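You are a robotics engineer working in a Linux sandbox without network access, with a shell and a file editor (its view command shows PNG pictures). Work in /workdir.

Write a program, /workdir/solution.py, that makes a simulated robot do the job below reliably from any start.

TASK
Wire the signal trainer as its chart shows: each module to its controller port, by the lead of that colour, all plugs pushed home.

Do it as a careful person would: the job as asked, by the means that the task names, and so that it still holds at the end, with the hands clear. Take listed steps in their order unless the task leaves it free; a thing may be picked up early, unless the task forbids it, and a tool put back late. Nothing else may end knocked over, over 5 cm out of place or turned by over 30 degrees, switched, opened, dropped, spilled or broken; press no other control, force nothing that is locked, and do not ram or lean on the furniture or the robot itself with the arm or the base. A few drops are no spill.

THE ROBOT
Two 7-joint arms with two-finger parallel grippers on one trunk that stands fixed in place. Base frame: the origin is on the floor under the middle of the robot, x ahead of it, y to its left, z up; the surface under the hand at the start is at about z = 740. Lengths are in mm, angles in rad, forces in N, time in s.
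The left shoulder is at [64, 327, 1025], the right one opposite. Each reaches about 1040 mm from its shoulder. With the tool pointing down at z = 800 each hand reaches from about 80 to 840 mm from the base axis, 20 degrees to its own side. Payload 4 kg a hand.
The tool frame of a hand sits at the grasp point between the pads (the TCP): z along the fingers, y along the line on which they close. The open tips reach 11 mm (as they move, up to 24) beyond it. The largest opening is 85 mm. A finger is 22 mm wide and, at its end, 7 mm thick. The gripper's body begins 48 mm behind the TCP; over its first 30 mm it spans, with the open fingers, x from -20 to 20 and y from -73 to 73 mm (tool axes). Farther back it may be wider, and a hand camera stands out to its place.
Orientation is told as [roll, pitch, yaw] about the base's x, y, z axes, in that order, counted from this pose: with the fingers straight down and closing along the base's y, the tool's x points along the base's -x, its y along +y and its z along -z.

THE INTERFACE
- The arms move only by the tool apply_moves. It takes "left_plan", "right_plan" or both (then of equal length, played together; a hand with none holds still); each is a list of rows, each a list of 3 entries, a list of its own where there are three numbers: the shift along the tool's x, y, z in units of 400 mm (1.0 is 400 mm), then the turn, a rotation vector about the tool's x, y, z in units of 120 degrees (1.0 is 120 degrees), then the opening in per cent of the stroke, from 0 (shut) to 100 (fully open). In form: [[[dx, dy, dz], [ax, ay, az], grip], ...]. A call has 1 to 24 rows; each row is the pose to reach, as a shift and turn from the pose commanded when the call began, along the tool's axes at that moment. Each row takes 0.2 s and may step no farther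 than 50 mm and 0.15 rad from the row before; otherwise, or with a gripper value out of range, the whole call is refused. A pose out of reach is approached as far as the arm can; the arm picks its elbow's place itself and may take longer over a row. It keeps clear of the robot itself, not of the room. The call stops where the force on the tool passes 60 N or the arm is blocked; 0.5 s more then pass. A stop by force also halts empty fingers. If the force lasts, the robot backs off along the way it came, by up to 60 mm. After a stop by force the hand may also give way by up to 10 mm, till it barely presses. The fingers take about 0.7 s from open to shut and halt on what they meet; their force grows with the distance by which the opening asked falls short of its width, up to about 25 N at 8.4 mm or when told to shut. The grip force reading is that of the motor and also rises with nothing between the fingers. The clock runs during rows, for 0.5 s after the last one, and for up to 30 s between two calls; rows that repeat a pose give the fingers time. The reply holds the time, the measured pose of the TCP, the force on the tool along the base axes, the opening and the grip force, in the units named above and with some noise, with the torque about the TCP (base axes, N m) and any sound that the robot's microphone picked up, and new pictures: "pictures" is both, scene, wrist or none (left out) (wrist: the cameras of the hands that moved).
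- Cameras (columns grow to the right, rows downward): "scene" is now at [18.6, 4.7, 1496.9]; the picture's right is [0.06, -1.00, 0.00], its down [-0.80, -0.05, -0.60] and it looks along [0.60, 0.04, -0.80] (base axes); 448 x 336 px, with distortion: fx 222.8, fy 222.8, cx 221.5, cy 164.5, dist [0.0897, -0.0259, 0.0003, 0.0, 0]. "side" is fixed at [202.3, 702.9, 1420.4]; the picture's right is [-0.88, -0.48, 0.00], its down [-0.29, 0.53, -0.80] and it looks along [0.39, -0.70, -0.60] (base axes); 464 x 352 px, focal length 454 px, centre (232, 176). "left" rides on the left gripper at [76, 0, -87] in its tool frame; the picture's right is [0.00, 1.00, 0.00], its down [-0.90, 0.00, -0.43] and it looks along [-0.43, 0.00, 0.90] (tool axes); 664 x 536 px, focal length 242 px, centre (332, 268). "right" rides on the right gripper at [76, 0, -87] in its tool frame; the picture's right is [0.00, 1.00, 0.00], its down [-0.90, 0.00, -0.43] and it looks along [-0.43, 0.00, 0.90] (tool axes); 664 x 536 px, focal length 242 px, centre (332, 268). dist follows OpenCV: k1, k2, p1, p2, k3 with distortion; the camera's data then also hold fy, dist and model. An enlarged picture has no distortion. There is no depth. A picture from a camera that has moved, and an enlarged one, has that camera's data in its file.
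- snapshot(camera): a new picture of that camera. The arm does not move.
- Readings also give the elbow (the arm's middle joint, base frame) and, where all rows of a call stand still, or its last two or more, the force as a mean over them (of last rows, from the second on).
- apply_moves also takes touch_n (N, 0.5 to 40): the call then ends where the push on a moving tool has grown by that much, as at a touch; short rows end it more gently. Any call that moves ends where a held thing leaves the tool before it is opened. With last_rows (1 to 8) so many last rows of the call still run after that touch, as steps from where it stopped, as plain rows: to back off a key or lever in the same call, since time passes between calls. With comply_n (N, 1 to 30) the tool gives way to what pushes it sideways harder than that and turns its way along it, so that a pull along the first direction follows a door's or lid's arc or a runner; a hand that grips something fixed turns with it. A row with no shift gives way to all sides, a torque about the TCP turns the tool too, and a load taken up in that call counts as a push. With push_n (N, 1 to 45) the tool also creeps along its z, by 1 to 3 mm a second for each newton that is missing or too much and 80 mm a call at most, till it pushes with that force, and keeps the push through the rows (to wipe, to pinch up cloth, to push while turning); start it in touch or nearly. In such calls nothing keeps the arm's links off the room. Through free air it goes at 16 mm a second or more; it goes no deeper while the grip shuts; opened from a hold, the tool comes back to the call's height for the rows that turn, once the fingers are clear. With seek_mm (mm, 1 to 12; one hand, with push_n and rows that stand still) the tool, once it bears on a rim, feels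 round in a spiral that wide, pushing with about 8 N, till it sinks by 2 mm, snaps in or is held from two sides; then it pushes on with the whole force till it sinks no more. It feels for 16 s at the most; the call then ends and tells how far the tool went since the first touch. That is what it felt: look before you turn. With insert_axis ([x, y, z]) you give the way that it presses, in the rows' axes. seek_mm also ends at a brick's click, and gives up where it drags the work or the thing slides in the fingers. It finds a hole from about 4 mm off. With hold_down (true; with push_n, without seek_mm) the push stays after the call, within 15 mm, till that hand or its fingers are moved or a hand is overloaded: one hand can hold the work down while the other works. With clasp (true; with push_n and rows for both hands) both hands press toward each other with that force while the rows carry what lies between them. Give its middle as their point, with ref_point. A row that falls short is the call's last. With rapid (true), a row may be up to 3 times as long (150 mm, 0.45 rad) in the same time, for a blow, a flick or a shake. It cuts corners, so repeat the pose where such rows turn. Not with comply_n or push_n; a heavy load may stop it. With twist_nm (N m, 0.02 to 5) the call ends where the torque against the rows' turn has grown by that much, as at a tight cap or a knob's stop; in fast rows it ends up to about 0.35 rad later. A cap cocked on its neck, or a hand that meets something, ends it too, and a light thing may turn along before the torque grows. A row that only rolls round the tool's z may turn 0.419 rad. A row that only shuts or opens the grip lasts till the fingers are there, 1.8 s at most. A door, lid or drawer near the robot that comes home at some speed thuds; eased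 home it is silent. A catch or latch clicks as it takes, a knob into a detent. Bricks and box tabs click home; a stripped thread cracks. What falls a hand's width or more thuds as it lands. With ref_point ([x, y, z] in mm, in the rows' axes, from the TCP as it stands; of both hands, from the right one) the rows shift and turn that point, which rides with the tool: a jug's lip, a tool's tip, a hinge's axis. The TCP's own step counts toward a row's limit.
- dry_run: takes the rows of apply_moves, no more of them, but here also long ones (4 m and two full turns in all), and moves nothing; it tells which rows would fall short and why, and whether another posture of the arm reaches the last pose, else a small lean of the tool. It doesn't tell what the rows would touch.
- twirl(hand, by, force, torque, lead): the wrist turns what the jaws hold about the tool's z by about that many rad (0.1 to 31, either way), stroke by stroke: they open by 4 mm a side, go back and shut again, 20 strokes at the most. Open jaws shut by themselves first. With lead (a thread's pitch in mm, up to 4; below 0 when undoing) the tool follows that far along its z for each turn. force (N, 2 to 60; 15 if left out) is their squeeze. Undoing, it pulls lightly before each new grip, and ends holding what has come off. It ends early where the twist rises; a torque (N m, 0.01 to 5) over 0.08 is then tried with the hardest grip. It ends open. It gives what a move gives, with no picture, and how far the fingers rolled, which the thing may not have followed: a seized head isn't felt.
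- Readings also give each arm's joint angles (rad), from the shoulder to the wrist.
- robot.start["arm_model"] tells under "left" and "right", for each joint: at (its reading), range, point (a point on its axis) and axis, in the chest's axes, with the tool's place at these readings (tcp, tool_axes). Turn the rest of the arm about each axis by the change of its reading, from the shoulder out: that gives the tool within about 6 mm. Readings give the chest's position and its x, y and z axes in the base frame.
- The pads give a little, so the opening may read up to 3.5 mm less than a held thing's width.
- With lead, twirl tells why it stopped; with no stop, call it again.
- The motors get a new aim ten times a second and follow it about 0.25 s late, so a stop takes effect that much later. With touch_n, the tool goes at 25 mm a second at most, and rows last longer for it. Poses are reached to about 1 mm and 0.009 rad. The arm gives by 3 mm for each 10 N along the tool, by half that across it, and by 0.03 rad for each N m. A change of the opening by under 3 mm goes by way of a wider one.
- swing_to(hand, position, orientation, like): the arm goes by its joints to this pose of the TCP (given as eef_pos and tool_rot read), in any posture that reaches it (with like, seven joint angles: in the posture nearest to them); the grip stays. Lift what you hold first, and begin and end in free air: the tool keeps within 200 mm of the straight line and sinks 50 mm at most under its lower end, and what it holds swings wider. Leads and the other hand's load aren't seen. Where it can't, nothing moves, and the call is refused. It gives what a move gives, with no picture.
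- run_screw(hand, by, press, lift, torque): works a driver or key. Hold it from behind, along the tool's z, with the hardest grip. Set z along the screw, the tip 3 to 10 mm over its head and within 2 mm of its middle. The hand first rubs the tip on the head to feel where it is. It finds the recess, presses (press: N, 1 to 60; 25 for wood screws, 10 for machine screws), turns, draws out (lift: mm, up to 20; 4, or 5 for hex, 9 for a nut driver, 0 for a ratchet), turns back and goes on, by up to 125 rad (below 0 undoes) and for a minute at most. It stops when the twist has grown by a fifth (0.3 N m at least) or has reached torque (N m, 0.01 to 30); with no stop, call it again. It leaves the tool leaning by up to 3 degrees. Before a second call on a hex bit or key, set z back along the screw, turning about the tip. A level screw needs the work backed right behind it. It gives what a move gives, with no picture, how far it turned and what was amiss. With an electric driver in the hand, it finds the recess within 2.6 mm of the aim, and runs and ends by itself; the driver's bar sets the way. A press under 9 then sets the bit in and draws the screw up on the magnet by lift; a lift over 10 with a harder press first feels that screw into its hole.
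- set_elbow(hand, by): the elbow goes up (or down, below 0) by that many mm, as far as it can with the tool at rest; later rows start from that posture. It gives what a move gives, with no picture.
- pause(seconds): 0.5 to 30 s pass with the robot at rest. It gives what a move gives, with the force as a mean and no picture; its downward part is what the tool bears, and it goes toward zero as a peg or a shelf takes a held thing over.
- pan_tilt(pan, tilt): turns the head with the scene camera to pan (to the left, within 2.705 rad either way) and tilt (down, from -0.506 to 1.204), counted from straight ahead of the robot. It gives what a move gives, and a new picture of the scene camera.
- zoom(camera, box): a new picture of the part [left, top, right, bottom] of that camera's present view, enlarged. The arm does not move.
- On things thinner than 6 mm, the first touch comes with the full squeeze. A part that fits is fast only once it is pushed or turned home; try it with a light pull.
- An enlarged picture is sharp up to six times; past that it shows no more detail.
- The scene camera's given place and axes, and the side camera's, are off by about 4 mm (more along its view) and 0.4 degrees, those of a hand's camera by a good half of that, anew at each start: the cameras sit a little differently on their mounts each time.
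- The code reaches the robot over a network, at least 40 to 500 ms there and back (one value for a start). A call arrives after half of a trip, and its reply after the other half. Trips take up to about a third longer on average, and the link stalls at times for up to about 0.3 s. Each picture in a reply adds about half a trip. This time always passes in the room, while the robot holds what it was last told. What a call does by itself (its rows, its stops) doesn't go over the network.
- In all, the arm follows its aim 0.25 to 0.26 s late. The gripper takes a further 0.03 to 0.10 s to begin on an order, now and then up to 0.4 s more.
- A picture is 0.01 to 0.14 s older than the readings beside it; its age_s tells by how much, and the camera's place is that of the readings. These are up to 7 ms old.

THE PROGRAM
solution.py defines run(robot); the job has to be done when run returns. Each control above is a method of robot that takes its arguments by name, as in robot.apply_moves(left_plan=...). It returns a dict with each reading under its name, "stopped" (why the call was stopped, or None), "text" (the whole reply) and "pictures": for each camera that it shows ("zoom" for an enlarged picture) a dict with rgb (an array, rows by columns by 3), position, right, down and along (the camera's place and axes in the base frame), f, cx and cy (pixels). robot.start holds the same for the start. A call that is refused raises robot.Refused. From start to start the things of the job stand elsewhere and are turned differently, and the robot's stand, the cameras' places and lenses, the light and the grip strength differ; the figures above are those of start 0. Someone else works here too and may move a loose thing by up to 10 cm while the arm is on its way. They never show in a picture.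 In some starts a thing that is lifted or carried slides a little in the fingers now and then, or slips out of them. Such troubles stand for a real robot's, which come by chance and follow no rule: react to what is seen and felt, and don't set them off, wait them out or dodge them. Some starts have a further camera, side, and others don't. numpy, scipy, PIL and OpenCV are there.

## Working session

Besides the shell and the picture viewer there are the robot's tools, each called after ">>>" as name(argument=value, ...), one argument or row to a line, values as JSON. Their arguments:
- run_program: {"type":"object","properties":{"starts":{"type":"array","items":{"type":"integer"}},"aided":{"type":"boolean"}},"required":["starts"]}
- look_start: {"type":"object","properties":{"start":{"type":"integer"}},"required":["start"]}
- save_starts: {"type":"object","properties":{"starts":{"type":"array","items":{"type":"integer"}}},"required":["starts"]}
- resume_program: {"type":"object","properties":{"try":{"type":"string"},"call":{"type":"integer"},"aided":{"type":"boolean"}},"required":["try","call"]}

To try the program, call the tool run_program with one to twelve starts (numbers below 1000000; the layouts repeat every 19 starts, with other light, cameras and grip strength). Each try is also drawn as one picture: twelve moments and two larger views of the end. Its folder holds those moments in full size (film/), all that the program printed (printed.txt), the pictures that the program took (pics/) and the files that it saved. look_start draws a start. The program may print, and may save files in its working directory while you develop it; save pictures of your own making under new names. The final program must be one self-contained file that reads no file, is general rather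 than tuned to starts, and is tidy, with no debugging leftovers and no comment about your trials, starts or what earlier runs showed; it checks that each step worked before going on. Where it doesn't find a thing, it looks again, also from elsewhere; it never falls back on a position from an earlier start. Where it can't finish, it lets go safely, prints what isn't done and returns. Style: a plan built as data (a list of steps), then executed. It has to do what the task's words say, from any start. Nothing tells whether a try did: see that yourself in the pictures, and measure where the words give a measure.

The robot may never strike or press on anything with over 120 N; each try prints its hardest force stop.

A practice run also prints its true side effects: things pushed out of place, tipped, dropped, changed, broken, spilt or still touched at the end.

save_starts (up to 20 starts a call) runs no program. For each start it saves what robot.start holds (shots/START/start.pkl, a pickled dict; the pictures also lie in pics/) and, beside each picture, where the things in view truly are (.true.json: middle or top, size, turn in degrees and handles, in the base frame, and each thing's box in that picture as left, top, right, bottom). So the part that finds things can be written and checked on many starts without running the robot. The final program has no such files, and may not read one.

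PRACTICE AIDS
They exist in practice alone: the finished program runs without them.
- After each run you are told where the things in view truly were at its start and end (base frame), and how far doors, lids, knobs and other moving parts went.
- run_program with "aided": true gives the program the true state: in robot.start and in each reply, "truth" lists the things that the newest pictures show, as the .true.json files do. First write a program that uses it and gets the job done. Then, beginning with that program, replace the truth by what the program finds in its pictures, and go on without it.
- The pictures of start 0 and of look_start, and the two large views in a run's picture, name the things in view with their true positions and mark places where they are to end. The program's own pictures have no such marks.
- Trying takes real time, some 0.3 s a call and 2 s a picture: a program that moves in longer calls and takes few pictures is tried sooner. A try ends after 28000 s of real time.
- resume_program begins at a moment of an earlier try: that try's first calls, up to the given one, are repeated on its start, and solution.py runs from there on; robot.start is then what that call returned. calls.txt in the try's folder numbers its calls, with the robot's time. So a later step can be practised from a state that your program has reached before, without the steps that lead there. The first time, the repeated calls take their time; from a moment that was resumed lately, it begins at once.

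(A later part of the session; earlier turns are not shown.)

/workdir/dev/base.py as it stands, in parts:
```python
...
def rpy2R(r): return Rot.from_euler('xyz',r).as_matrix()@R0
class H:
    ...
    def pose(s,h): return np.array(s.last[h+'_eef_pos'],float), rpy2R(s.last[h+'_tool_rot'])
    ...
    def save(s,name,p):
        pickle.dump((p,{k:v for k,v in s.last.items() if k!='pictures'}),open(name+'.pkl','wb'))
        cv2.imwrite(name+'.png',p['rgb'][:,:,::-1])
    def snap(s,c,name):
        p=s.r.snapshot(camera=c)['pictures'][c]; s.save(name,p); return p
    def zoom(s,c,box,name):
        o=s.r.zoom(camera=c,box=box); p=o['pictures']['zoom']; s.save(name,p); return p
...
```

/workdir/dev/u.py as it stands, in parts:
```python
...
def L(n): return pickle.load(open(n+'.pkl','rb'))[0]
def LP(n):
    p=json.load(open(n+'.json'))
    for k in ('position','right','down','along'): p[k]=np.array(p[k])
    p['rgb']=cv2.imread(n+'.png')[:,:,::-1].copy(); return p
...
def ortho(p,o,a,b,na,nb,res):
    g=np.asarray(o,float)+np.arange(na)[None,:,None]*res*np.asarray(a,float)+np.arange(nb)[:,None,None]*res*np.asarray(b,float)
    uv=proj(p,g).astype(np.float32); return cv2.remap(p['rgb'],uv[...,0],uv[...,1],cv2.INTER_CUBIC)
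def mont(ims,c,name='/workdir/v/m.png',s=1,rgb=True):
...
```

>>> resume_program(
  try="003_start0",
  call=12,
  aided=true,
)

```text
start 0: the program ran to its end; ended at 93 s after 52 calls; force stops 0; side effects: red lead b is still touched; picture: runs/005_start0/film.png
truly, at the start (base frame, mm): blue lead middle [419.0, 191.0, 743.0]; blue plug middle [511.0, 250.0, 746.0], turned -81.0 degrees; blue plug middle [525.0, 161.0, 746.0], turned -81.0 degrees; green lead middle [470.0, 5.0, 746.0]; green plug middle [535.0, 78.0, 747.0], turned -76.0 degrees; green plug middle [592.0, -2.0, 746.0], turned -74.0 degrees; red lead middle [464.0, 7.0, 743.0]; red plug middle [569.0, 41.0, 746.0], turned -97.0 degrees; red plug middle [558.0, -48.0, 746.0], turned -96.0 degrees; yellow lead middle [454.0, -194.0, 743.0]; yellow plug middle [545.0, -134.0, 746.0], turned -81.0 degrees; yellow plug middle [560.0, -223.0, 746.0], turned -81.0 degrees
truly, at the end (base frame, mm): blue lead middle [419.0, 191.0, 743.0]; blue plug middle [511.0, 250.0, 746.0], turned -81.0 degrees; blue plug middle [525.0, 161.0, 746.0], turned -81.0 degrees; green lead middle [485.0, -20.0, 744.0]; green plug middle [535.0, 80.0, 748.0], turned -50.0 degrees; green plug middle [593.0, 2.0, 748.0], turned -53.0 degrees; red lead middle [510.0, -68.0, 756.0]; red plug middle [574.0, 42.0, 748.0], turned -54.0 degrees; red plug middle [623.0, -110.0, 786.0], turned -89.0 degrees; yellow lead middle [454.0, -194.0, 743.0]; yellow plug middle [545.0, -134.0, 746.0], turned -81.0 degrees; yellow plug middle [560.0, -223.0, 746.0], turned -81.0 degrees
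, 'tilt': 90, 'foot_top_z': [741.0, 755.0]}
    {'name': 'red plug', 'centre': [615.0, -109.0, 783.0], 'yaw': -90.0, 'tilt': 90, 'foot_top_z': [776.0, 789.0]}
pre 66.6 [610.4, -107.6, 803.9] [0.002, -0.298, 0.002] F [0.0, 0.3, -0.4] w 13.2 24.6 []
seek 76.8 [629.4, -110.2, 807.3] [0.002, -0.248, 0.005] F [-0.8, 1.2, -0.1] w 13.2 25.3 ['the right tool went since the first touch: [14.2, -3.1, 4.1]', 'heard: snap', 'stopped in row 3 (right hand): it sank and bears again, or is held from two sides; the commanded pose is now the measured one']
time_s: 76.8
left_eef_pos: [379.7, 259.4, 1119.4]
left_tool_rot: [0.0, 0.0, 0.002]
left_ft_force: [-0.5, 0.0, -0.2]
left_mean force: [-0.08, -0.08, 0.03]
left_ft_torque: [0.01, -0.01, -0.02]
left_width: 85.2
left_finger_force: 0.0
left_joint angles: [2.154, -0.55, 1.251, 1.618, 0.524, 1.695, 2.258]
left_elbow: [188.9, 504.6, 1387.4]
right_eef_pos: [629.4, -110.2, 807.3]
right_tool_rot: [0.002, -0.248, 0.005]
right_ft_force: [-0.8, 1.2, -0.1]
right_mean force: [-7.51, -0.33, 0.55]
right_ft_torque: [0.03, -0.05, -0.08]
right_width: 13.2
right_finger_force: 25.3
right_joint angles: [0.18, 0.859, 
    {'name': 'red plug', 'centre': [574.0, 42.0, 748.0], 'yaw': -56.0, 'tilt': 90, 'foot_top_z': [740.0, 756.0]}
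    {'name': 'red plug', 'centre': [638.0, -110.0, 786.0], 'yaw': -89.0, 'tilt': 87, 'foot_top_z': [778.0, 794.0]}
out 78.9 [629.4, -110.2, 807.2] [0.002, -0.25, 0.005] F [2.8, 0.8, -0.3] w 13.2 24.1 []
out 80.4 [629.3, -110.2, 807.2] [0.002, -0.252, 0.005] F [5.2, 0.7, -1.0] w 13.2 25.1 []
out 81.9 [629.2, -110.2, 807.1] [0.002, -0.255, 0.005] F [8.2, 0.5, -2.7] w 13.2 24.8 []
out 83.4 [627.8, -110.3, 807.2] [0.003, -0.257, 0.007] F [10.0, 2.3, -3.2] w 13.2 24.7 []
out 84.9 [626.3, -110.3, 807.4] [0.003, -0.257, 0.007] F [9.5, 2.6, -2.2] w 13.2 25.3 []
out 86.4 [621.3, -110.2, 807.4] [0.002, -0.251, 0.007] F [2.8, 0.7, 1.1] w 13.2 24.4 []
out 88.0 [619.3, -110.2, 807.5] [0.002, -0.25, 0.007] F [0.2, -0.3, 2.9] w 13.2 24.6 ['heard: pop']
out 89.5 [616.6, -110.5, 806.3] [0.0, -0.244, 0.007] F [-1.3, 0.2, 0.7] w 13.2 24.7 []
out 91.0 [616.1, -110.5, 806.8] [0.002, -0.246, 0.007] F [0.6, -0.4, -0.4] w 13.2 24.7 []
out 92.5 [614.7, -110.5, 807.3] [0.002, -0.246, 0.007] F [0.0, 0.5, 0.1] w 13.2 25.1 []
    {'name': 'red plug', 'centre': [574.0, 42.0, 748.0], 'yaw': -54.0, 'tilt': 90, 'foot_top_z': [740.0, 756.0]}
    {'name': 'red plug', 'centre': [623.0, -110.0, 786.0], 'yaw': -89.0, 'tilt': 87, 'foot_top_z': [778.0, 794.0]}
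```

```bash
cd /workdir/runs/005_start0; head -16 printed.txt | cut -c1-700; /workdir/py -c "
from u import *
mont([L(n)['rgb'] for n in ['f1.5_0','f2.5_0','f3.5_0','f0_1.5','f0_2.5','f0_-1.5','f0_-2.5','g0']],4,s=0.5)"
```

```text
['stopped', 'text', 'taken', 'truth', 'pictures']
pre 1.5 0 16.8 [610.0, -108.6, 805.0] [-0.004, -0.302, -0.002] F [-0.1, -0.1, -0.1] w 13.2 24.8 []
  -> [615.7, -109.0, 805.5] [-1.1, -1.8, 0.9] True
pre 2.5 0 23.7 [610.3, -107.7, 805.6] [-0.007, -0.297, 0.005] F [-0.5, 0.5, 0.4] w 13.2 25.2 []
  -> [615.6, -108.6, 805.8] [-0.6, -0.7, 0.6] True
pre 3.5 0 30.7 [609.8, -105.8, 805.5] [-0.002, -0.3, 0.0] F [-0.3, 0.1, -0.5] w 13.2 24.3 []
  -> [614.8, -106.6, 805.3] [-0.7, -0.3, 0.0] True
pre 0 1.5 38.0 [610.1, -110.2, 807.6] [-0.002, -0.3, 0.0] F [-0.6, -0.1, 0.4] w 13.2 24.7 []
  -> [620.8, -110.1, 806.2] [-3.0, 0.2, -3.4] False
pre 0 2.5 45.6 [610.0, -110.6, 808.0] [-0.002, -0.3, 0.002] F [0.2, -1.0, -0.1] w 13.2 25.3 []
  -> [619.3, -110.1, 806.0] [-3.2, 0.4, -1.9] False
pre 0 -1.5 53.4 [609.4, -109.9, 804.6] [-0.001, -0.3, 0.002] F [-1.6, 0.2, 0.2] w 13.2 25.1 []
  -> [615.1, -109.7, 804.4] [0.3, 0.1, -0.4] True
pre 0 -2.5 60.4 [610.8, -110.3, 804.0] [-0.001, -0.3, 0.002] F [-0.6, 0.0, 0.1] w 13.2 24.6 []
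  -> [615.1, -109.9, 802.9] [-0.9, 0.0, -0.1] True
    {'name': 'red plug', 'centre': [574.0, 42.0, 748.0], 'yaw': -56.0, 'tilt': 90, 'foot_top_z': [741.0, 755.0]}
```

View /workdir/v/m.png

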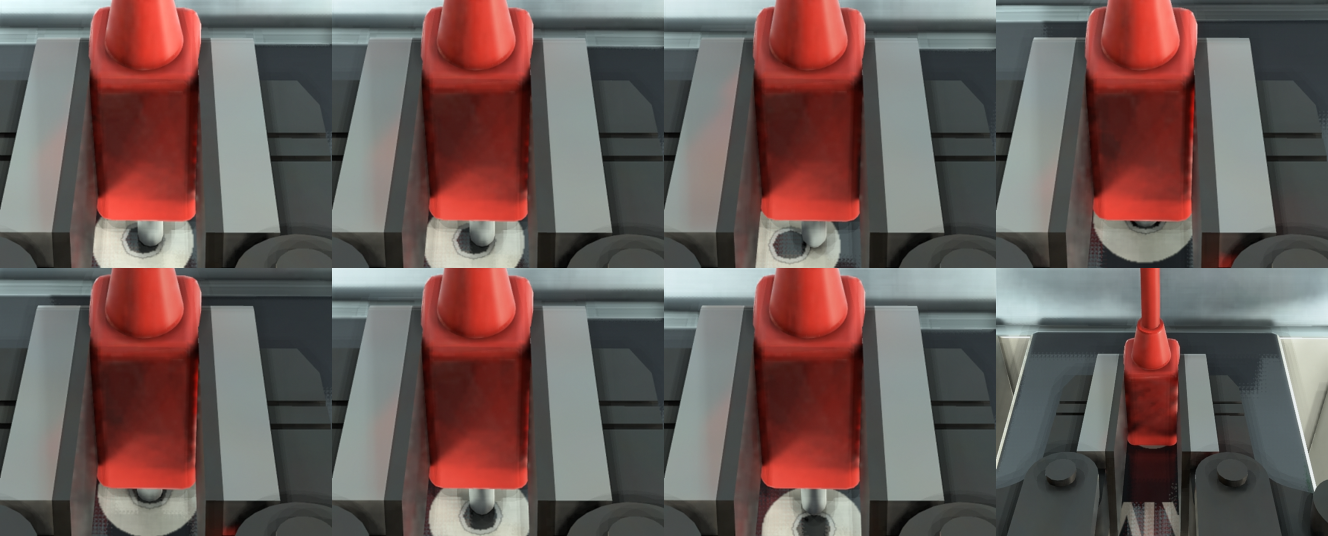

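```bash
cd /workdir; ./py -c "
import pickle,json,numpy as np
for i in range(19):
    s=pickle.load(open(f'shots/{i}/start.pkl','rb'))
    T={}
    for c in s['pictures']:
        for t in json.load(open(f'shots/{i}/pics/000_{c}.true.json'))['things']: T[(t['name'],tuple(t['centre']))]=t
    P=[t for t in T.values() if t['name'].endswith(' plug')]
    c=np.array([t['centre'] for t in P]); y=np.array([t['yaw']+90 for t in P])
    print(i,np.round(s['left_joint angles'],1),np.round(s['right_joint angles'],1),len(P),c.min(0),c.max(0),y.min(),y.max(),min(t['tilt'] for t in P),s['left_tool_rot'][2],s['head pan, tilt'])
print(set(t['name'] for t in T.values()))
"
```

```text
0 [ 2.2 -0.6  1.3  1.6  0.5  1.7  2.3] [ 0.1  0.3 -0.6  1.3  0.2  1.5  2.5] 8 [ 511. -223.  746.] [592. 250. 747.] -7.0 16.0 90 0.002 [0.063, 0.927]
1 [ 0.6  0.5  1.2  1.4 -0.4  1.5 -2.6] [ 0.1  0.3 -0.6  1.4  0.2  1.5  2.5] 8 [ 362. -184.  746.] [453. 356. 746.] -27.0 2.0 90 0.0 [0.237, 1.061]
2 [ 0.4  0.4 -0.3  1.1  0.1  1.6  2.5] [-0.8  0.7 -1.6  1.6  0.7  1.5  2.4] 8 [ 375. -256.  746.] [481.  99. 749.] -30.0 20.0 86 0.0 [-0.384, 1.072]
3 [ 1.   0.4  1.3  1.6 -0.4  1.4 -2.8] [ 0.   0.4 -0.7  1.4  0.2  1.4  2.5] 8 [ 329. -148.  746.] [463. 384. 747.] -22.0 35.0 88 0.0 [0.264, 1.098]
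4 [-0.7  0.6 -1.5  1.4  0.6  1.6  2.4] [-0.3  0.3 -1.   1.4  0.2  1.6  2.5] 8 [ 505. -277.  746.] [569. 200. 746.] -33.0 -7.0 90 0.0 [0.117, 0.953]
5 [ 0.6  0.4  1.   1.4 -0.4  1.5 -2.7] [ 0.6  0.3 -0.2  1.6  0.1  1.3  2.4] 8 [ 338. -278.  746.] [451. 359. 746.] -18.0 29.0 90 0.0 [-0.003, 1.086]
6 [-0.3  0.4 -1.1  1.5  0.3  1.5  2.4] [-0.1  0.3 -0.7  1.5  0.2  1.4  2.5] 8 [ 497. -280.  746.] [601. 330. 746.] -32.0 26.0 90 0.002 [0.14, 0.962]
7 [ 0.2  0.3 -0.4  1.3  0.1  1.6  2.5] [-0.5  0.3 -1.1  1.6  0.3  1.5  2.5] 8 [ 422. -279.  746.] [520. 236. 746.] -35.0 24.0 90 0.0 [-0.101, 1.031]
8 [-0.1  0.2 -0.6  1.6  0.1  1.4  2.7] [-0.1  0.5 -0.8  1.3  0.4  1.4  2.5] 8 [ 372. -233.  746.] [503. 294. 746.] -38.0 16.0 90 0.0 [0.056, 1.04]
9 [-0.7  0.7 -1.3  1.4  0.7  1.5  2.6] [ 0.1  0.3 -0.6  1.3  0.2  1.5  2.5] 8 [ 475. -170.  746.] [559. 341. 746.] 9.0 35.0 90 0.002 [0.161, 0.998]
10 [-0.6  0.3 -0.8  1.5  0.2  1.4  2.9] [ 0.4  0.4 -0.3  1.3  0.1  1.4  2.5] 8 [ 453. -224.  746.] [523. 400. 746.] -15.0 15.0 90 0.0 [0.157, 0.984]
11 [ 2.1 -0.5  1.3  1.6  0.5  1.7  2.3] [ 0.3  0.4 -0.4  1.1  0.1  1.6  2.5] 8 [ 474. -212.  746.] [602. 359. 746.] -7.0 16.0 90 0.002 [0.185, 0.965]
12 [ 0.2  0.3  0.6  1.6 -0.2  1.3 -2.7] [ 0.7  0.3 -0.   1.3  0.   1.5  2.4] 8 [ 312. -156.  746.] [423. 445. 746.] -19.0 31.0 90 0.0 [0.246, 1.045]
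13 [ 0.7  0.4  1.1  1.5 -0.4  1.5 -2.7] [ 0.2  0.4 -0.5  1.4  0.2  1.3  2.4] 8 [ 438. -188.  746.] [546. 349. 746.] -36.0 20.0 90 0.0 [0.216, 1.023]
14 [-0.   0.6 -0.7  1.3  0.3  1.4  2.5] [-0.7  0.3 -1.3  1.5  0.3  1.6  2.5] 8 [ 406. -331.  746.] [502. 311. 746.] -22.0 13.0 90 0.0 [-0.094, 0.998]
15 [-0.3  0.2 -0.9  1.4  0.2  1.6  2.6] [-0.1  0.2 -0.6  1.4  0.1  1.6  2.6] 8 [ 321. -152.  746.] [487. 353. 747.] -9.0 32.0 89 0.0 [0.086, 1.079]
16 [-0.1  0.3 -0.7  1.5  0.2  1.5  2.6] [-0.5  0.4 -1.2  1.5  0.4  1.5  2.4] 8 [ 356. -318.  746.] [489. 255. 747.] -38.0 12.0 88 0.0 [-0.237, 1.047]
17 [ 0.2  0.3 -0.4  1.4  0.1  1.5  2.5] [-0.5  0.4 -1.3  1.5  0.3  1.6  2.4] 8 [ 318. -330.  746.] [445. 141. 746.] -32.0 -10.0 90 0.0 [-0.049, 1.201]
18 [-0.   0.4 -0.7  1.4  0.2  1.5  2.5] [-0.7  0.6 -1.3  1.6  0.6  1.4  2.5] 8 [ 382. -320.  746.] [493. 242. 746.] -21.0 33.0 90 0.0 [-0.176, 1.049]
{'yellow plug', 'blue plug', 'blue lead', 'red lead', 'green lead', 'yellow lead', 'red plug', 'green plug'}
```

```bash
cd /workdir; ls -l --time-style=full-iso runs/005_start0/solution.py runs/005_start0/film.png runs/004_start0/film.png| cut -c30-; cat dev/base.py > solution.py; cat >> solution.py <<'EOF'
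def proj(p,X):
    d=np.asarray(X,float)-p['position']; z=d@p['along']
    return np.stack([p['cx']+p['f']*(d@p['right'])/z,p['cy']+p['f']*(d@p['down'])/z],-1)
def run(robot):
    h=H(robot)
    for a,s in (('left',1),('right',-1)):
        o=h.last=robot.swing_to(hand=a,position=[350,s*520,1050],orientation=[0,0,s*0.8],like=[-0.6,0.2,0,1.8,0,1.1,2.9]); print(o[a+'_joint angles'],o[a+'_elbow'],o['time_s'],o['stopped'])
    o=h.last=robot.pan_tilt(pan=0.0,tilt=0.75); p=o['pictures']['scene']; h.save('s',p)
    f=p['f']
    for i,c in enumerate([(560,270,785),(560,-150,785),(700,50,1000)]):
        u,v=proj(p,c); w=f*(0.36 if i<2 else 0.5)
        h.zoom('scene',[int(u-w),int(v-w*.75),int(u+w),int(v+w*.75)],f's{i}')
    for a,s in (('left',1),('right',-1)):
        o=h.last=robot.swing_to(hand=a,position=[430,s*170+40,960],orientation=[0,-0.1,0],like=[0,0.4,-0.7,1.4,0.2,1.4,2.4]); print(o[a+'_joint angles'],o[a+'_elbow'],o['time_s'],o['stopped'])
        h.snap(a,'w'+a)
    p,R=h.pose('right')
    rows=[]
    for P,r in [((600,-100,800),(0,-.2,0)),((600,100,800),(0,-.2,0)),((650,250,800),(0,-.2,0)),((400,-100,800),(0,-.2,1.5))]:
        rows.append([list(R.T@(np.array(P)-p)/400),list(Rot.from_matrix(R.T@rpy2R(r)).as_rotvec()/np.radians(120)),100])
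    o=robot.dry_run(right_plan=rows); print({k:v for k,v in o.items() if k not in('truth',)})
EOF
```

```text
515 1970-01-01 00:00:00.000000000 +0000 runs/004_start0/film.png
033 1970-01-01 00:00:00.000000000 +0000 runs/005_start0/film.png
045 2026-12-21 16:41:45.745588084 +0000 runs/005_start0/solution.py
```

>>> run_program(
  starts=[17],
)

```text
start 17: the program ran to its end; ended at 19 s after 11 calls; force stops 0; side effects: none; picture: runs/006_start17/film.png
truly, at the start (base frame, mm): blue lead middle [258.0, 114.0, 743.0]; blue plug middle [364.0, 141.0, 746.0], turned -100.0 degrees; blue plug middle [349.0, 52.0, 746.0], turned -100.0 degrees; green lead middle [241.0, -19.0, 743.0]; green plug middle [351.0, -14.0, 746.0], turned -112.0 degrees; green plug middle [318.0, -97.0, 746.0], turned -112.0 degrees; red lead middle [324.0, -63.0, 744.0]; red plug middle [437.0, -69.0, 746.0], turned -122.0 degrees; red plug middle [389.0, -146.0, 746.0], turned -122.0 degrees; yellow lead middle [337.0, -263.0, 743.0]; yellow plug middle [445.0, -243.0, 746.0], turned -104.0 degrees; yellow plug middle [424.0, -330.0, 746.0], turned -104.0 degrees
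truly, at the end (base frame, mm): blue lead middle [258.0, 114.0, 743.0]; blue plug middle [364.0, 141.0, 746.0], turned -100.0 degrees; blue plug middle [349.0, 52.0, 746.0], turned -100.0 degrees; green lead middle [241.0, -19.0, 743.0]; green plug middle [351.0, -14.0, 746.0], turned -112.0 degrees; green plug middle [318.0, -97.0, 746.0], turned -112.0 degrees; red lead middle [324.0, -63.0, 744.0]; red plug middle [437.0, -69.0, 746.0], turned -122.0 degrees; red plug middle [389.0, -146.0, 746.0], turned -122.0 degrees; yellow lead middle [337.0, -263.0, 743.0]; yellow plug middle [445.0, -243.0, 746.0], turned -104.0 degrees; yellow plug middle [424.0, -330.0, 746.0], turned -104.0 degrees; folded orange t-shirt middle [423.0, 578.0, 769.0], turned -89.0 degrees; folded orange t-shirt middle [430.0, 581.0, 749.0], turned -91.0 degrees
[-0.6, 0.103, -0.019, 1.738, 0.003, 1.299, 2.92] [90.8, 360.0, 1440.9] 2.8 None
[-0.627, 0.106, -0.049, 1.735, 0.005, 1.302, 2.916] [94.2, -364.1, 1441.9] 7.1 None
[-0.349, 0.346, -0.887, 1.887, 0.382, 0.972, 2.436] [187.4, 385.7, 1420.7] 13.7 None
[-0.058, 0.414, -0.812, 1.785, 0.426, 1.028, 2.225] [222.7, -348.8, 1411.5] 17.4 None
{'stopped': None, 'text': 'right hand would fall short: row 3, 4 (row 3: joint 4 at its end (1 is at the shoulder); short by 57.0 mm and 0.0 rad; another posture of the arm reaches the last pose)', 'right hand would fall short': 'row 3, 4 (row 3: joint 4 at its end (1 is at the shoulder); short by 57.0 mm and 0.0 rad; another posture of the arm reaches the last pose)', 'pictures': {}}
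```

```bash
cd /workdir/runs/*6_start17; /workdir/py -c "
from u import *
mont([L(n)['rgb'] for n in ['s','s0','s1','s2','wleft','wright']],3,s=0.7)"
```

```text
(no output)
```

View /workdir/v/m.png

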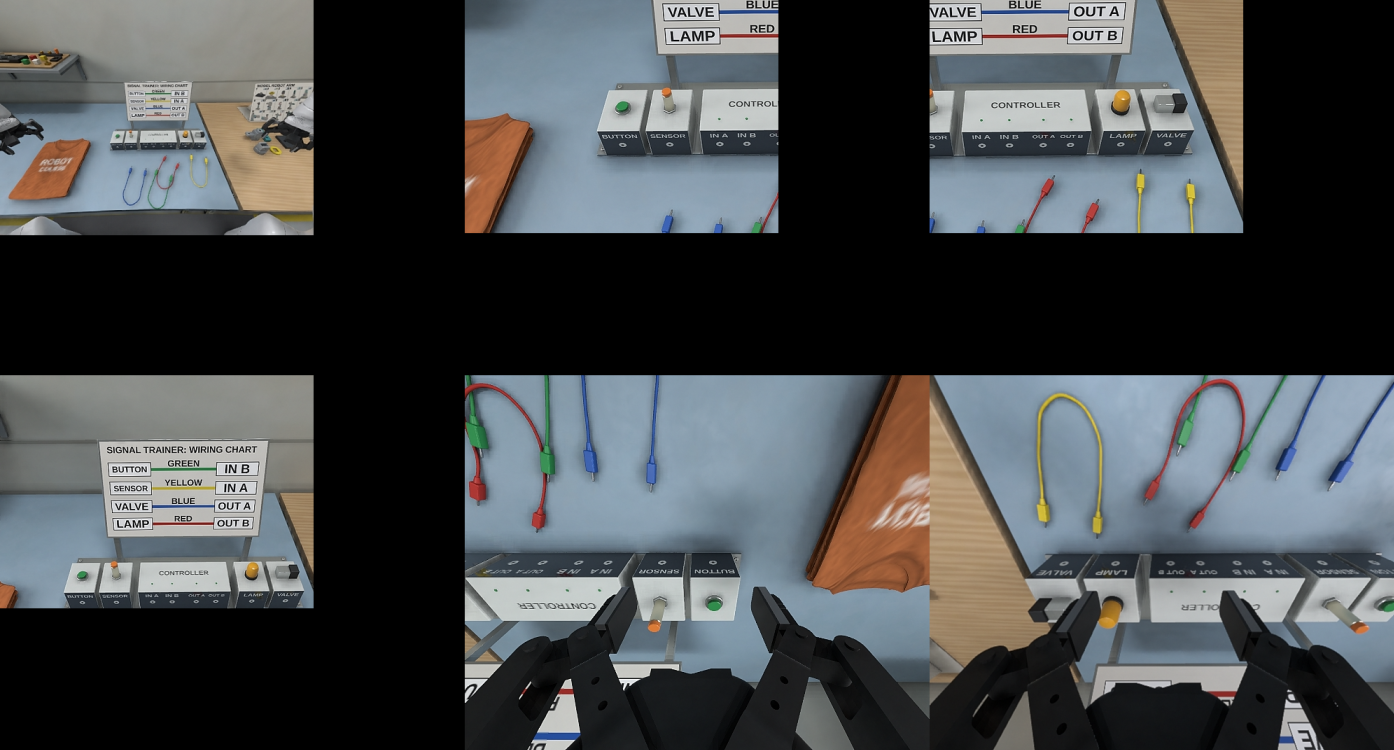

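```bash
cd /workdir; sed -i "s/; print(o\[a+'_joint angles'\].*$//; /o=robot.dry_run/d; s/position=\[430,s\*170+40,960\]/position=[400,s*170+40,960]/" solution.py; tail -18 solution.py | head -12
```

```text
    d=np.asarray(X,float)-p['position']; z=d@p['along']
    return np.stack([p['cx']+p['f']*(d@p['right'])/z,p['cy']+p['f']*(d@p['down'])/z],-1)
def run(robot):
    h=H(robot)
    for a,s in (('left',1),('right',-1)):
        o=h.last=robot.swing_to(hand=a,position=[350,s*520,1050],orientation=[0,0,s*0.8],like=[-0.6,0.2,0,1.8,0,1.1,2.9])
    o=h.last=robot.pan_tilt(pan=0.0,tilt=0.75); p=o['pictures']['scene']; h.save('s',p)
    f=p['f']
    for i,c in enumerate([(560,270,785),(560,-150,785),(700,50,1000)]):
        u,v=proj(p,c); w=f*(0.36 if i<2 else 0.5)
        h.zoom('scene',[int(u-w),int(v-w*.75),int(u+w),int(v+w*.75)],f's{i}')
    for a,s in (('left',1),('right',-1)):
```

>>> run_program(
  starts=[1,2,3,5,8,11,12,13,15,16],
)

```text
start 1: the program ran to its end; ended at 32 s after 10 calls; force stops 0; side effects: none; picture: runs/007_start1/film.png
truly, at the start (base frame, mm): blue lead middle [291.0, 358.0, 743.0]; blue plug middle [400.0, 356.0, 746.0], turned -115.0 degrees; blue plug middle [362.0, 275.0, 746.0], turned -115.0 degrees; green lead middle [266.0, 144.0, 743.0]; green plug middle [365.0, 192.0, 746.0], turned -88.0 degrees; green plug middle [368.0, 102.0, 746.0], turned -88.0 degrees; red lead middle [352.0, -5.0, 743.0]; red plug middle [453.0, 37.0, 746.0], turned -92.0 degrees; red plug middle [451.0, -53.0, 746.0], turned -92.0 degrees; yellow lead middle [335.0, -97.0, 743.0]; yellow plug middle [445.0, -104.0, 746.0], turned -117.0 degrees; yellow plug middle [403.0, -184.0, 746.0], turned -117.0 degrees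; folded orange t-shirt middle [424.0, 678.0, 769.0], turned -89.0 degrees; folded orange t-shirt middle [431.0, 681.0, 749.0], turned -91.0 degrees
truly, at the end (base frame, mm): blue lead middle [291.0, 358.0, 743.0]; blue plug middle [400.0, 356.0, 746.0], turned -115.0 degrees; blue plug middle [362.0, 275.0, 746.0], turned -115.0 degrees; green lead middle [266.0, 144.0, 743.0]; green plug middle [365.0, 192.0, 746.0], turned -88.0 degrees; green plug middle [368.0, 102.0, 746.0], turned -88.0 degrees; red lead middle [352.0, -5.0, 743.0]; red plug middle [453.0, 37.0, 746.0], turned -92.0 degrees; red plug middle [451.0, -53.0, 746.0], turned -92.0 degrees; yellow lead middle [335.0, -97.0, 743.0]; yellow plug middle [445.0, -104.0, 746.0], turned -117.0 degrees; yellow plug middle [403.0, -184.0, 746.0], turned -117.0 degrees

start 2: the program ran to its end; ended at 21 s after 10 calls; force stops 0; side effects: none; picture: runs/007_start2/film.png
truly, at the start (base frame, mm): blue lead middle [371.0, 79.0, 744.0]; blue plug middle [479.0, 99.0, 746.0], turned -103.0 degrees; blue plug middle [457.0, 12.0, 746.0], turned -103.0 degrees; green lead middle [306.0, 17.0, 743.0]; green plug middle [411.0, 49.0, 746.0], turned -98.0 degrees; green plug middle [399.0, -41.0, 746.0], turned -98.0 degrees; red lead middle [371.0, -203.0, 743.0]; red plug middle [450.0, -128.0, 746.0], turned -70.0 degrees; red plug middle [481.0, -212.0, 746.0], turned -71.0 degrees; yellow lead middle [304.0, -174.0, 745.0]; yellow plug middle [411.0, -186.0, 747.0], turned -120.0 degrees; yellow plug middle [375.0, -256.0, 749.0], turned -115.0 degrees
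truly, at the end (base frame, mm): blue lead middle [371.0, 79.0, 744.0]; blue plug middle [479.0, 99.0, 746.0], turned -103.0 degrees; blue plug middle [457.0, 12.0, 746.0], turned -103.0 degrees; green lead middle [306.0, 17.0, 743.0]; green plug middle [411.0, 49.0, 746.0], turned -98.0 degrees; green plug middle [399.0, -41.0, 746.0], turned -98.0 degrees; red lead middle [371.0, -203.0, 743.0]; red plug middle [450.0, -128.0, 746.0], turned -70.0 degrees; red plug middle [481.0, -212.0, 746.0], turned -71.0 degrees; yellow lead middle [304.0, -174.0, 745.0]; yellow plug middle [411.0, -186.0, 747.0], turned -120.0 degrees; yellow plug middle [375.0, -256.0, 749.0], turned -115.0 degrees; folded orange t-shirt middle [473.0, 528.0, 769.0], turned -89.0 degrees; folded orange t-shirt middle [480.0, 531.0, 749.0], turned -91.0 degrees

start 3: the program ran to its end; ended at 32 s after 10 calls; force stops 0; side effects: none; picture: runs/007_start3/film.png
truly, at the start (base frame, mm): blue lead middle [320.0, 304.0, 743.0]; blue plug middle [395.0, 384.0, 746.0], turned -68.0 degrees; blue plug middle [429.0, 300.0, 746.0], turned -68.0 degrees; green lead middle [302.0, 184.0, 743.0]; green plug middle [412.0, 189.0, 746.0], turned -112.0 degrees; green plug middle [379.0, 105.0, 746.0], turned -112.0 degrees; red lead middle [270.0, -95.0, 744.0]; red plug middle [329.0, -3.0, 746.0], turned -55.0 degrees; red plug middle [379.0, -77.0, 747.0], turned -58.0 degrees; yellow lead middle [362.0, -102.0, 743.0]; yellow plug middle [463.0, -57.0, 746.0], turned -91.0 degrees; yellow plug middle [462.0, -148.0, 746.0], turned -89.0 degrees
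truly, at the end (base frame, mm): blue lead middle [320.0, 304.0, 743.0]; blue plug middle [395.0, 384.0, 746.0], turned -68.0 degrees; blue plug middle [429.0, 300.0, 746.0], turned -68.0 degrees; green lead middle [302.0, 184.0, 743.0]; green plug middle [412.0, 189.0, 746.0], turned -112.0 degrees; green plug middle [379.0, 105.0, 746.0], turned -112.0 degrees; red lead middle [270.0, -95.0, 744.0]; red plug middle [329.0, -3.0, 746.0], turned -55.0 degrees; red plug middle [379.0, -77.0, 747.0], turned -58.0 degrees; yellow lead middle [362.0, -102.0, 743.0]; yellow plug middle [463.0, -57.0, 746.0], turned -91.0 degrees; yellow plug middle [462.0, -148.0, 746.0], turned -89.0 degrees

start 5: the program ran to its end; ended at 32 s after 10 calls; force stops 0; side effects: none; picture: runs/007_start5/film.png
truly, at the start (base frame, mm): blue lead middle [342.0, 272.0, 743.0]; blue plug middle [408.0, 359.0, 746.0], turned -61.0 degrees; blue plug middle [451.0, 281.0, 746.0], turned -61.0 degrees; green lead middle [323.0, 128.0, 743.0]; green plug middle [419.0, 182.0, 746.0], turned -85.0 degrees; green plug middle [427.0, 92.0, 746.0], turned -85.0 degrees; red lead middle [256.0, 34.0, 743.0]; red plug middle [365.0, 47.0, 746.0], turned -108.0 degrees; red plug middle [338.0, -39.0, 746.0], turned -108.0 degrees; yellow lead middle [343.0, -229.0, 743.0]; yellow plug middle [445.0, -188.0, 746.0], turned -92.0 degrees; yellow plug middle [442.0, -278.0, 746.0], turned -92.0 degrees; folded orange t-shirt middle [424.0, 678.0, 769.0], turned -89.0 degrees
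truly, at the end (base frame, mm): blue lead middle [342.0, 272.0, 743.0]; blue plug middle [408.0, 359.0, 746.0], turned -61.0 degrees; blue plug middle [451.0, 281.0, 746.0], turned -61.0 degrees; green lead middle [323.0, 128.0, 743.0]; green plug middle [419.0, 182.0, 746.0], turned -85.0 degrees; green plug middle [427.0, 92.0, 746.0], turned -85.0 degrees; red lead middle [256.0, 34.0, 743.0]; red plug middle [365.0, 47.0, 746.0], turned -108.0 degrees; red plug middle [338.0, -39.0, 746.0], turned -108.0 degrees; yellow lead middle [343.0, -229.0, 743.0]; yellow plug middle [445.0, -188.0, 746.0], turned -92.0 degrees; yellow plug middle [442.0, -278.0, 746.0], turned -92.0 degrees

start 8: the program ran to its end; ended at 18 s after 10 calls; force stops 0; side effects: none; picture: runs/007_start8/film.png
truly, at the start (base frame, mm): blue lead middle [353.0, 314.0, 743.0]; blue plug middle [461.0, 294.0, 746.0], turned -125.0 degrees; blue plug middle [410.0, 220.0, 746.0], turned -125.0 degrees; green lead middle [393.0, -34.0, 744.0]; green plug middle [478.0, 30.0, 746.0], turned -74.0 degrees; green plug middle [503.0, -57.0, 746.0], turned -74.0 degrees; red lead middle [321.0, 5.0, 743.0]; red plug middle [427.0, -21.0, 746.0], turned -128.0 degrees; red plug middle [372.0, -92.0, 746.0], turned -128.0 degrees; yellow lead middle [337.0, -175.0, 743.0]; yellow plug middle [442.0, -144.0, 746.0], turned -98.0 degrees; yellow plug middle [431.0, -233.0, 746.0], turned -98.0 degrees
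truly, at the end (base frame, mm): blue lead middle [353.0, 314.0, 743.0]; blue plug middle [461.0, 294.0, 746.0], turned -125.0 degrees; blue plug middle [410.0, 220.0, 746.0], turned -125.0 degrees; green lead middle [393.0, -34.0, 744.0]; green plug middle [478.0, 30.0, 746.0], turned -74.0 degrees; green plug middle [503.0, -57.0, 746.0], turned -74.0 degrees; red lead middle [321.0, 5.0, 743.0]; red plug middle [427.0, -21.0, 746.0], turned -128.0 degrees; red plug middle [372.0, -92.0, 746.0], turned -128.0 degrees; yellow lead middle [337.0, -175.0, 743.0]; yellow plug middle [442.0, -144.0, 746.0], turned -98.0 degrees; yellow plug middle [431.0, -233.0, 746.0], turned -98.0 degrees

start 11: the program ran to its end; ended at 23 s after 10 calls; force stops 0; side effects: none; picture: runs/007_start11/film.png
truly, at the start (base frame, mm): blue lead middle [476.0, 288.0, 743.0]; blue plug middle [559.0, 359.0, 746.0], turned -74.0 degrees; blue plug middle [584.0, 272.0, 746.0], turned -74.0 degrees; green lead middle [490.0, 102.0, 743.0]; green plug middle [586.0, 154.0, 746.0], turned -86.0 degrees; green plug middle [593.0, 64.0, 746.0], turned -86.0 degrees; red lead middle [491.0, -75.0, 743.0]; red plug middle [578.0, -15.0, 746.0], turned -74.0 degrees; red plug middle [602.0, -102.0, 746.0], turned -74.0 degrees; yellow lead middle [380.0, -155.0, 743.0]; yellow plug middle [485.0, -122.0, 746.0], turned -97.0 degrees; yellow plug middle [474.0, -212.0, 746.0], turned -97.0 degrees
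truly, at the end (base frame, mm): blue lead middle [476.0, 288.0, 743.0]; blue plug middle [559.0, 359.0, 746.0], turned -74.0 degrees; blue plug middle [584.0, 272.0, 746.0], turned -74.0 degrees; green lead middle [490.0, 102.0, 743.0]; green plug middle [586.0, 154.0, 746.0], turned -86.0 degrees; green plug middle [593.0, 64.0, 746.0], turned -86.0 degrees; red lead middle [491.0, -75.0, 743.0]; red plug middle [578.0, -15.0, 746.0], turned -74.0 degrees; red plug middle [602.0, -102.0, 746.0], turned -74.0 degrees; yellow lead middle [380.0, -155.0, 743.0]; yellow plug middle [485.0, -122.0, 746.0], turned -97.0 degrees; yellow plug middle [474.0, -212.0, 746.0], turned -97.0 degrees

start 12: the program ran to its end; ended at 31 s after 10 calls; force stops 0; side effects: none; picture: runs/007_start12/film.png
truly, at the start (base frame, mm): blue lead middle [314.0, 435.0, 743.0]; blue plug middle [423.0, 445.0, 746.0], turned -109.0 degrees; blue plug middle [394.0, 360.0, 746.0], turned -109.0 degrees; green lead middle [314.0, 187.0, 743.0]; green plug middle [416.0, 227.0, 746.0], turned -93.0 degrees; green plug middle [412.0, 137.0, 746.0], turned -93.0 degrees; red lead middle [291.0, -34.0, 743.0]; red plug middle [365.0, 40.0, 746.0], turned -64.0 degrees; red plug middle [405.0, -40.0, 746.0], turned -64.0 degrees; yellow lead middle [250.0, -169.0, 743.0]; yellow plug middle [312.0, -79.0, 746.0], turned -59.0 degrees; yellow plug middle [359.0, -156.0, 746.0], turned -59.0 degrees; folded orange t-shirt middle [424.0, 728.0, 769.0], turned -89.0 degrees; folded orange t-shirt middle [431.0, 731.0, 749.0], turned -91.0 degrees
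truly, at the end (base frame, mm): blue lead middle [314.0, 435.0, 743.0]; blue plug middle [423.0, 445.0, 746.0], turned -109.0 degrees; blue plug middle [394.0, 360.0, 746.0], turned -109.0 degrees; green lead middle [314.0, 187.0, 743.0]; green plug middle [416.0, 227.0, 746.0], turned -93.0 degrees; green plug middle [412.0, 137.0, 746.0], turned -93.0 degrees; red lead middle [291.0, -34.0, 743.0]; red plug middle [365.0, 40.0, 746.0], turned -64.0 degrees; red plug middle [405.0, -40.0, 746.0], turned -64.0 degrees; yellow lead middle [250.0, -169.0, 743.0]; yellow plug middle [312.0, -79.0, 746.0], turned -59.0 degrees; yellow plug middle [359.0, -156.0, 746.0], turned -59.0 degrees

start 13: the program ran to its end; ended at 28 s after 10 calls; force stops 0; side effects: none; picture: runs/007_start13/film.png
truly, at the start (base frame, mm): blue lead middle [437.0, 273.0, 743.0]; blue plug middle [516.0, 349.0, 746.0], turned -70.0 degrees; blue plug middle [546.0, 265.0, 746.0], turned -70.0 degrees; green lead middle [376.0, 31.0, 743.0]; green plug middle [473.0, 81.0, 746.0], turned -87.0 degrees; green plug middle [478.0, -9.0, 746.0], turned -87.0 degrees; red lead middle [339.0, -4.0, 744.0]; red plug middle [441.0, 38.0, 746.0], turned -92.0 degrees; red plug middle [438.0, -52.0, 746.0], turned -92.0 degrees; yellow lead middle [407.0, -99.0, 743.0]; yellow plug middle [519.0, -115.0, 746.0], turned -126.0 degrees; yellow plug middle [466.0, -188.0, 746.0], turned -126.0 degrees; folded orange t-shirt middle [523.0, 678.0, 769.0], turned -89.0 degrees
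truly, at the end (base frame, mm): blue lead middle [437.0, 273.0, 743.0]; blue plug middle [516.0, 349.0, 746.0], turned -70.0 degrees; blue plug middle [546.0, 265.0, 746.0], turned -70.0 degrees; green lead middle [376.0, 31.0, 743.0]; green plug middle [473.0, 81.0, 746.0], turned -87.0 degrees; green plug middle [478.0, -9.0, 746.0], turned -87.0 degrees; red lead middle [339.0, -4.0, 744.0]; red plug middle [441.0, 38.0, 746.0], turned -92.0 degrees; red plug middle [438.0, -52.0, 746.0], turned -92.0 degrees; yellow lead middle [407.0, -99.0, 743.0]; yellow plug middle [519.0, -115.0, 746.0], turned -126.0 degrees; yellow plug middle [466.0, -188.0, 746.0], turned -126.0 degrees

start 15: the program ran to its end; ended at 18 s after 10 calls; force stops 0; side effects: none; picture: runs/007_start15/film.png
truly, at the start (base frame, mm): blue lead middle [315.0, 277.0, 743.0]; blue plug middle [394.0, 353.0, 746.0], turned -70.0 degrees; blue plug middle [425.0, 269.0, 746.0], turned -70.0 degrees; green lead middle [357.0, 51.0, 743.0]; green plug middle [419.0, 142.0, 746.0], turned -58.0 degrees; green plug middle [466.0, 65.0, 746.0], turned -58.0 degrees; red lead middle [384.0, -68.0, 743.0]; red plug middle [481.0, -27.0, 746.0], turned -86.0 degrees; red plug middle [487.0, -117.0, 746.0], turned -86.0 degrees; yellow lead middle [229.0, -91.0, 741.0]; yellow plug middle [335.0, -62.0, 747.0], turned -99.0 degrees; yellow plug middle [321.0, -152.0, 746.0], turned -99.0 degrees
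truly, at the end (base frame, mm): blue lead middle [315.0, 277.0, 743.0]; blue plug middle [394.0, 353.0, 746.0], turned -70.0 degrees; blue plug middle [425.0, 269.0, 746.0], turned -70.0 degrees; green lead middle [357.0, 51.0, 743.0]; green plug middle [419.0, 142.0, 746.0], turned -58.0 degrees; green plug middle [466.0, 65.0, 746.0], turned -58.0 degrees; red lead middle [384.0, -68.0, 743.0]; red plug middle [481.0, -27.0, 746.0], turned -86.0 degrees; red plug middle [487.0, -117.0, 746.0], turned -86.0 degrees; yellow lead middle [229.0, -91.0, 741.0]; yellow plug middle [335.0, -62.0, 747.0], turned -99.0 degrees; yellow plug middle [321.0, -152.0, 746.0], turned -99.0 degrees

start 16: the program ran to its end; ended at 16 s after 10 calls; force stops 0; side effects: none; picture: runs/007_start16/film.png
truly, at the start (base frame, mm): blue lead middle [374.0, 190.0, 743.0]; blue plug middle [462.0, 255.0, 746.0], turned -78.0 degrees; blue plug middle [481.0, 167.0, 746.0], turned -78.0 degrees; green lead middle [383.0, 46.0, 743.0]; green plug middle [473.0, 109.0, 746.0], turned -80.0 degrees; green plug middle [489.0, 20.0, 746.0], turned -80.0 degrees; red lead middle [306.0, 73.0, 744.0]; red plug middle [414.0, 45.0, 747.0], turned -127.0 degrees; red plug middle [356.0, -23.0, 746.0], turned -128.0 degrees; yellow lead middle [360.0, -288.0, 743.0]; yellow plug middle [452.0, -229.0, 746.0], turned -81.0 degrees; yellow plug middle [466.0, -318.0, 746.0], turned -81.0 degrees
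truly, at the end (base frame, mm): blue lead middle [374.0, 190.0, 743.0]; blue plug middle [462.0, 255.0, 746.0], turned -78.0 degrees; blue plug middle [481.0, 167.0, 746.0], turned -78.0 degrees; green lead middle [383.0, 46.0, 743.0]; green plug middle [473.0, 109.0, 746.0], turned -80.0 degrees; green plug middle [489.0, 20.0, 746.0], turned -80.0 degrees; red lead middle [306.0, 73.0, 744.0]; red plug middle [414.0, 45.0, 747.0], turned -127.0 degrees; red plug middle [356.0, -23.0, 746.0], turned -128.0 degrees; yellow lead middle [360.0, -288.0, 743.0]; yellow plug middle [452.0, -229.0, 746.0], turned -81.0 degrees; yellow plug middle [466.0, -318.0, 746.0], turned -81.0 degrees; folded orange t-shirt middle [473.0, 578.0, 769.0], turned -89.0 degrees; folded orange t-shirt middle [480.0, 581.0, 749.0], turned -91.0 degrees
```

```bash
cd /workdir/runs; /workdir/py -c "
from u import *
ims=[]
for d in ['007_start12','007_start1','007_start11','007_start16']:
    ims.append(np.hstack([ortho(L(d+'/s0'),[720,480,785],[0,-1,0],[-1,0,0],480,260,1.0),ortho(L(d+'/s1'),[720,150,785],[0,-1,0],[-1,0,0],480,260,1.0),L(d+'/s2')['rgb'][40:300]]))
mont(ims,1)
"
```

```text
(no output)
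```

View /workdir/v/m.png

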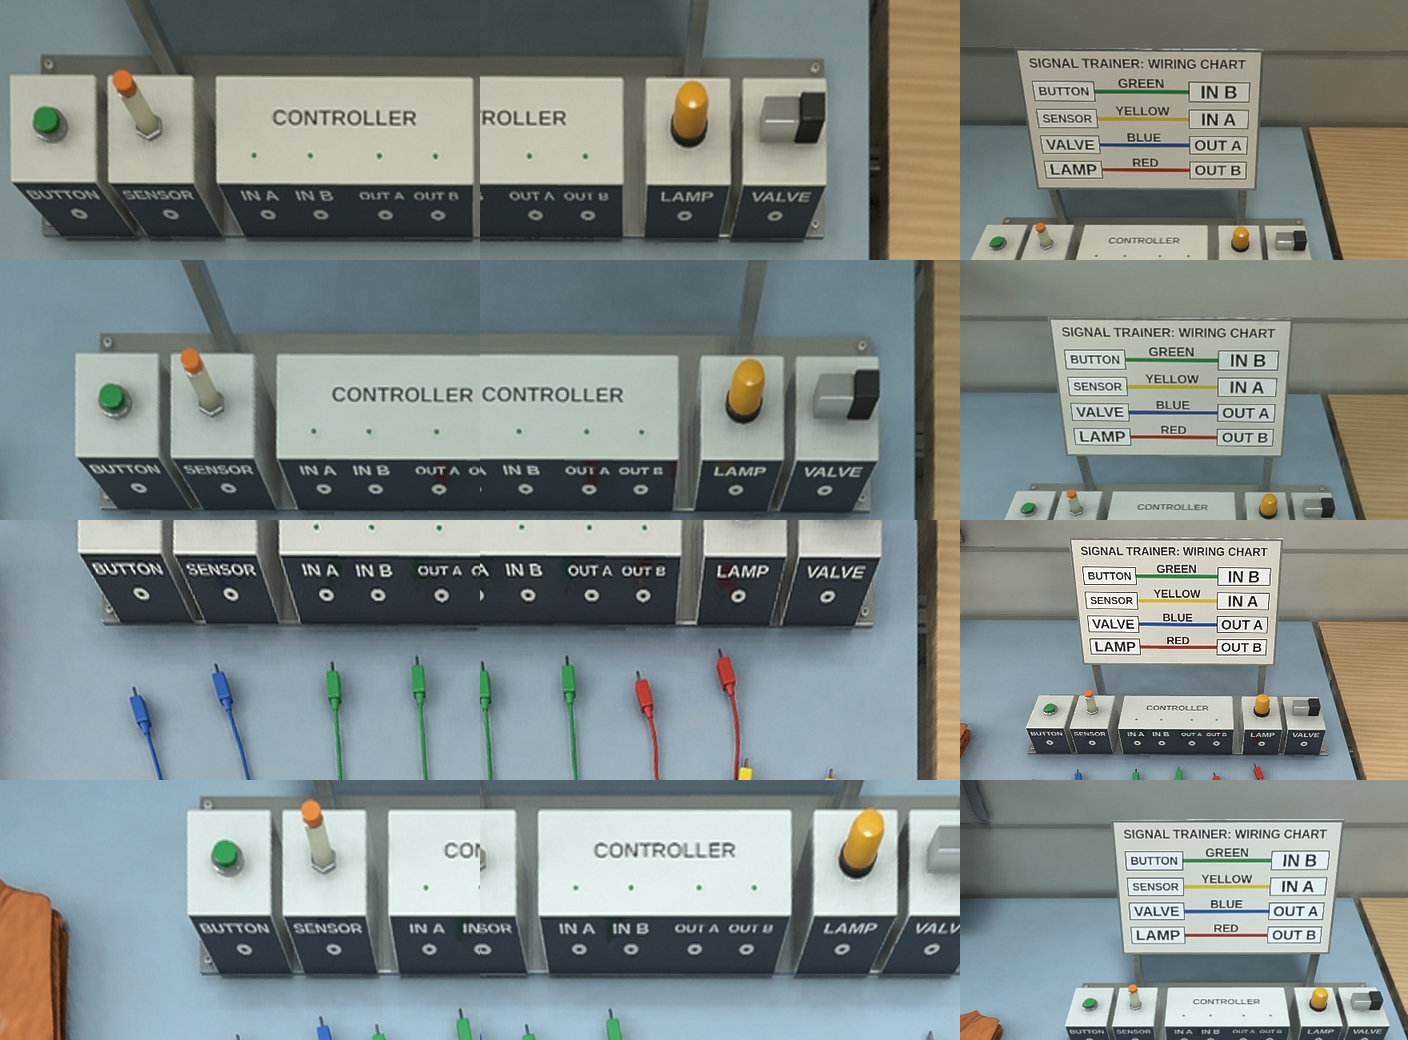

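```bash
cd /workdir; ./py -c "
from u import *
import collections
S=collections.defaultdict(list)
for i in range(19):
  for c in ('left','right'):
    p=LP(f'shots/{i}/pics/000_{c}'); hsv=cv2.cvtColor(p['rgb'].astype(np.float32)/255,cv2.COLOR_RGB2HSV)
    for t in json.load(open(f'shots/{i}/pics/000_{c}.true.json'))['things']:
        if t['name'].endswith('plug'):
            u,v=np.round(proj(p,t['centre'])).astype(int)
            if not(5<u<655 and 5<v<295): continue
            w=hsv[v-2:v+3,u-2:u+3].reshape(-1,3); w=w[w[:,1].argsort()[-6]]
            if w[0]>330: w[0]-=360
            S[t['name']].append(w)
            u,v=np.round(proj(p,np.array(t['centre'])+[10,30,-6])).astype(int)
            if (5<u<655 and 5<v<295):S['table'].append(np.median(hsv[v-4:v+5,u-4:u+5].reshape(-1,3),0))
for k,v in S.items(): print(k,len(v),np.round(np.percentile(v,[0,5,50,95,100],axis=0).T,2).tolist())
"
```

```text
blue plug 74 [[217.5, 218.29, 219.8, 221.62, 222.35], [0.44, 0.57, 0.65, 0.79, 0.81], [0.25, 0.31, 0.58, 0.81, 0.91]]
table 290 [[135.0, 180.0, 196.8, 208.46, 226.67], [0.08, 0.1, 0.17, 0.26, 0.45], [0.36, 0.51, 0.65, 0.84, 0.96]]
green plug 74 [[126.76, 129.36, 135.54, 141.63, 143.23], [0.4, 0.49, 0.57, 0.64, 0.72], [0.26, 0.39, 0.59, 0.74, 0.82]]
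red plug 75 [[-0.56, 0.58, 3.36, 5.14, 7.02], [0.51, 0.59, 0.66, 0.74, 0.74], [0.45, 0.5, 0.68, 0.85, 1.0]]
yellow plug 69 [[48.48, 49.12, 52.66, 58.6, 60.0], [0.52, 0.6, 0.74, 0.81, 0.86], [0.51, 0.6, 0.78, 1.0, 1.0]]
```

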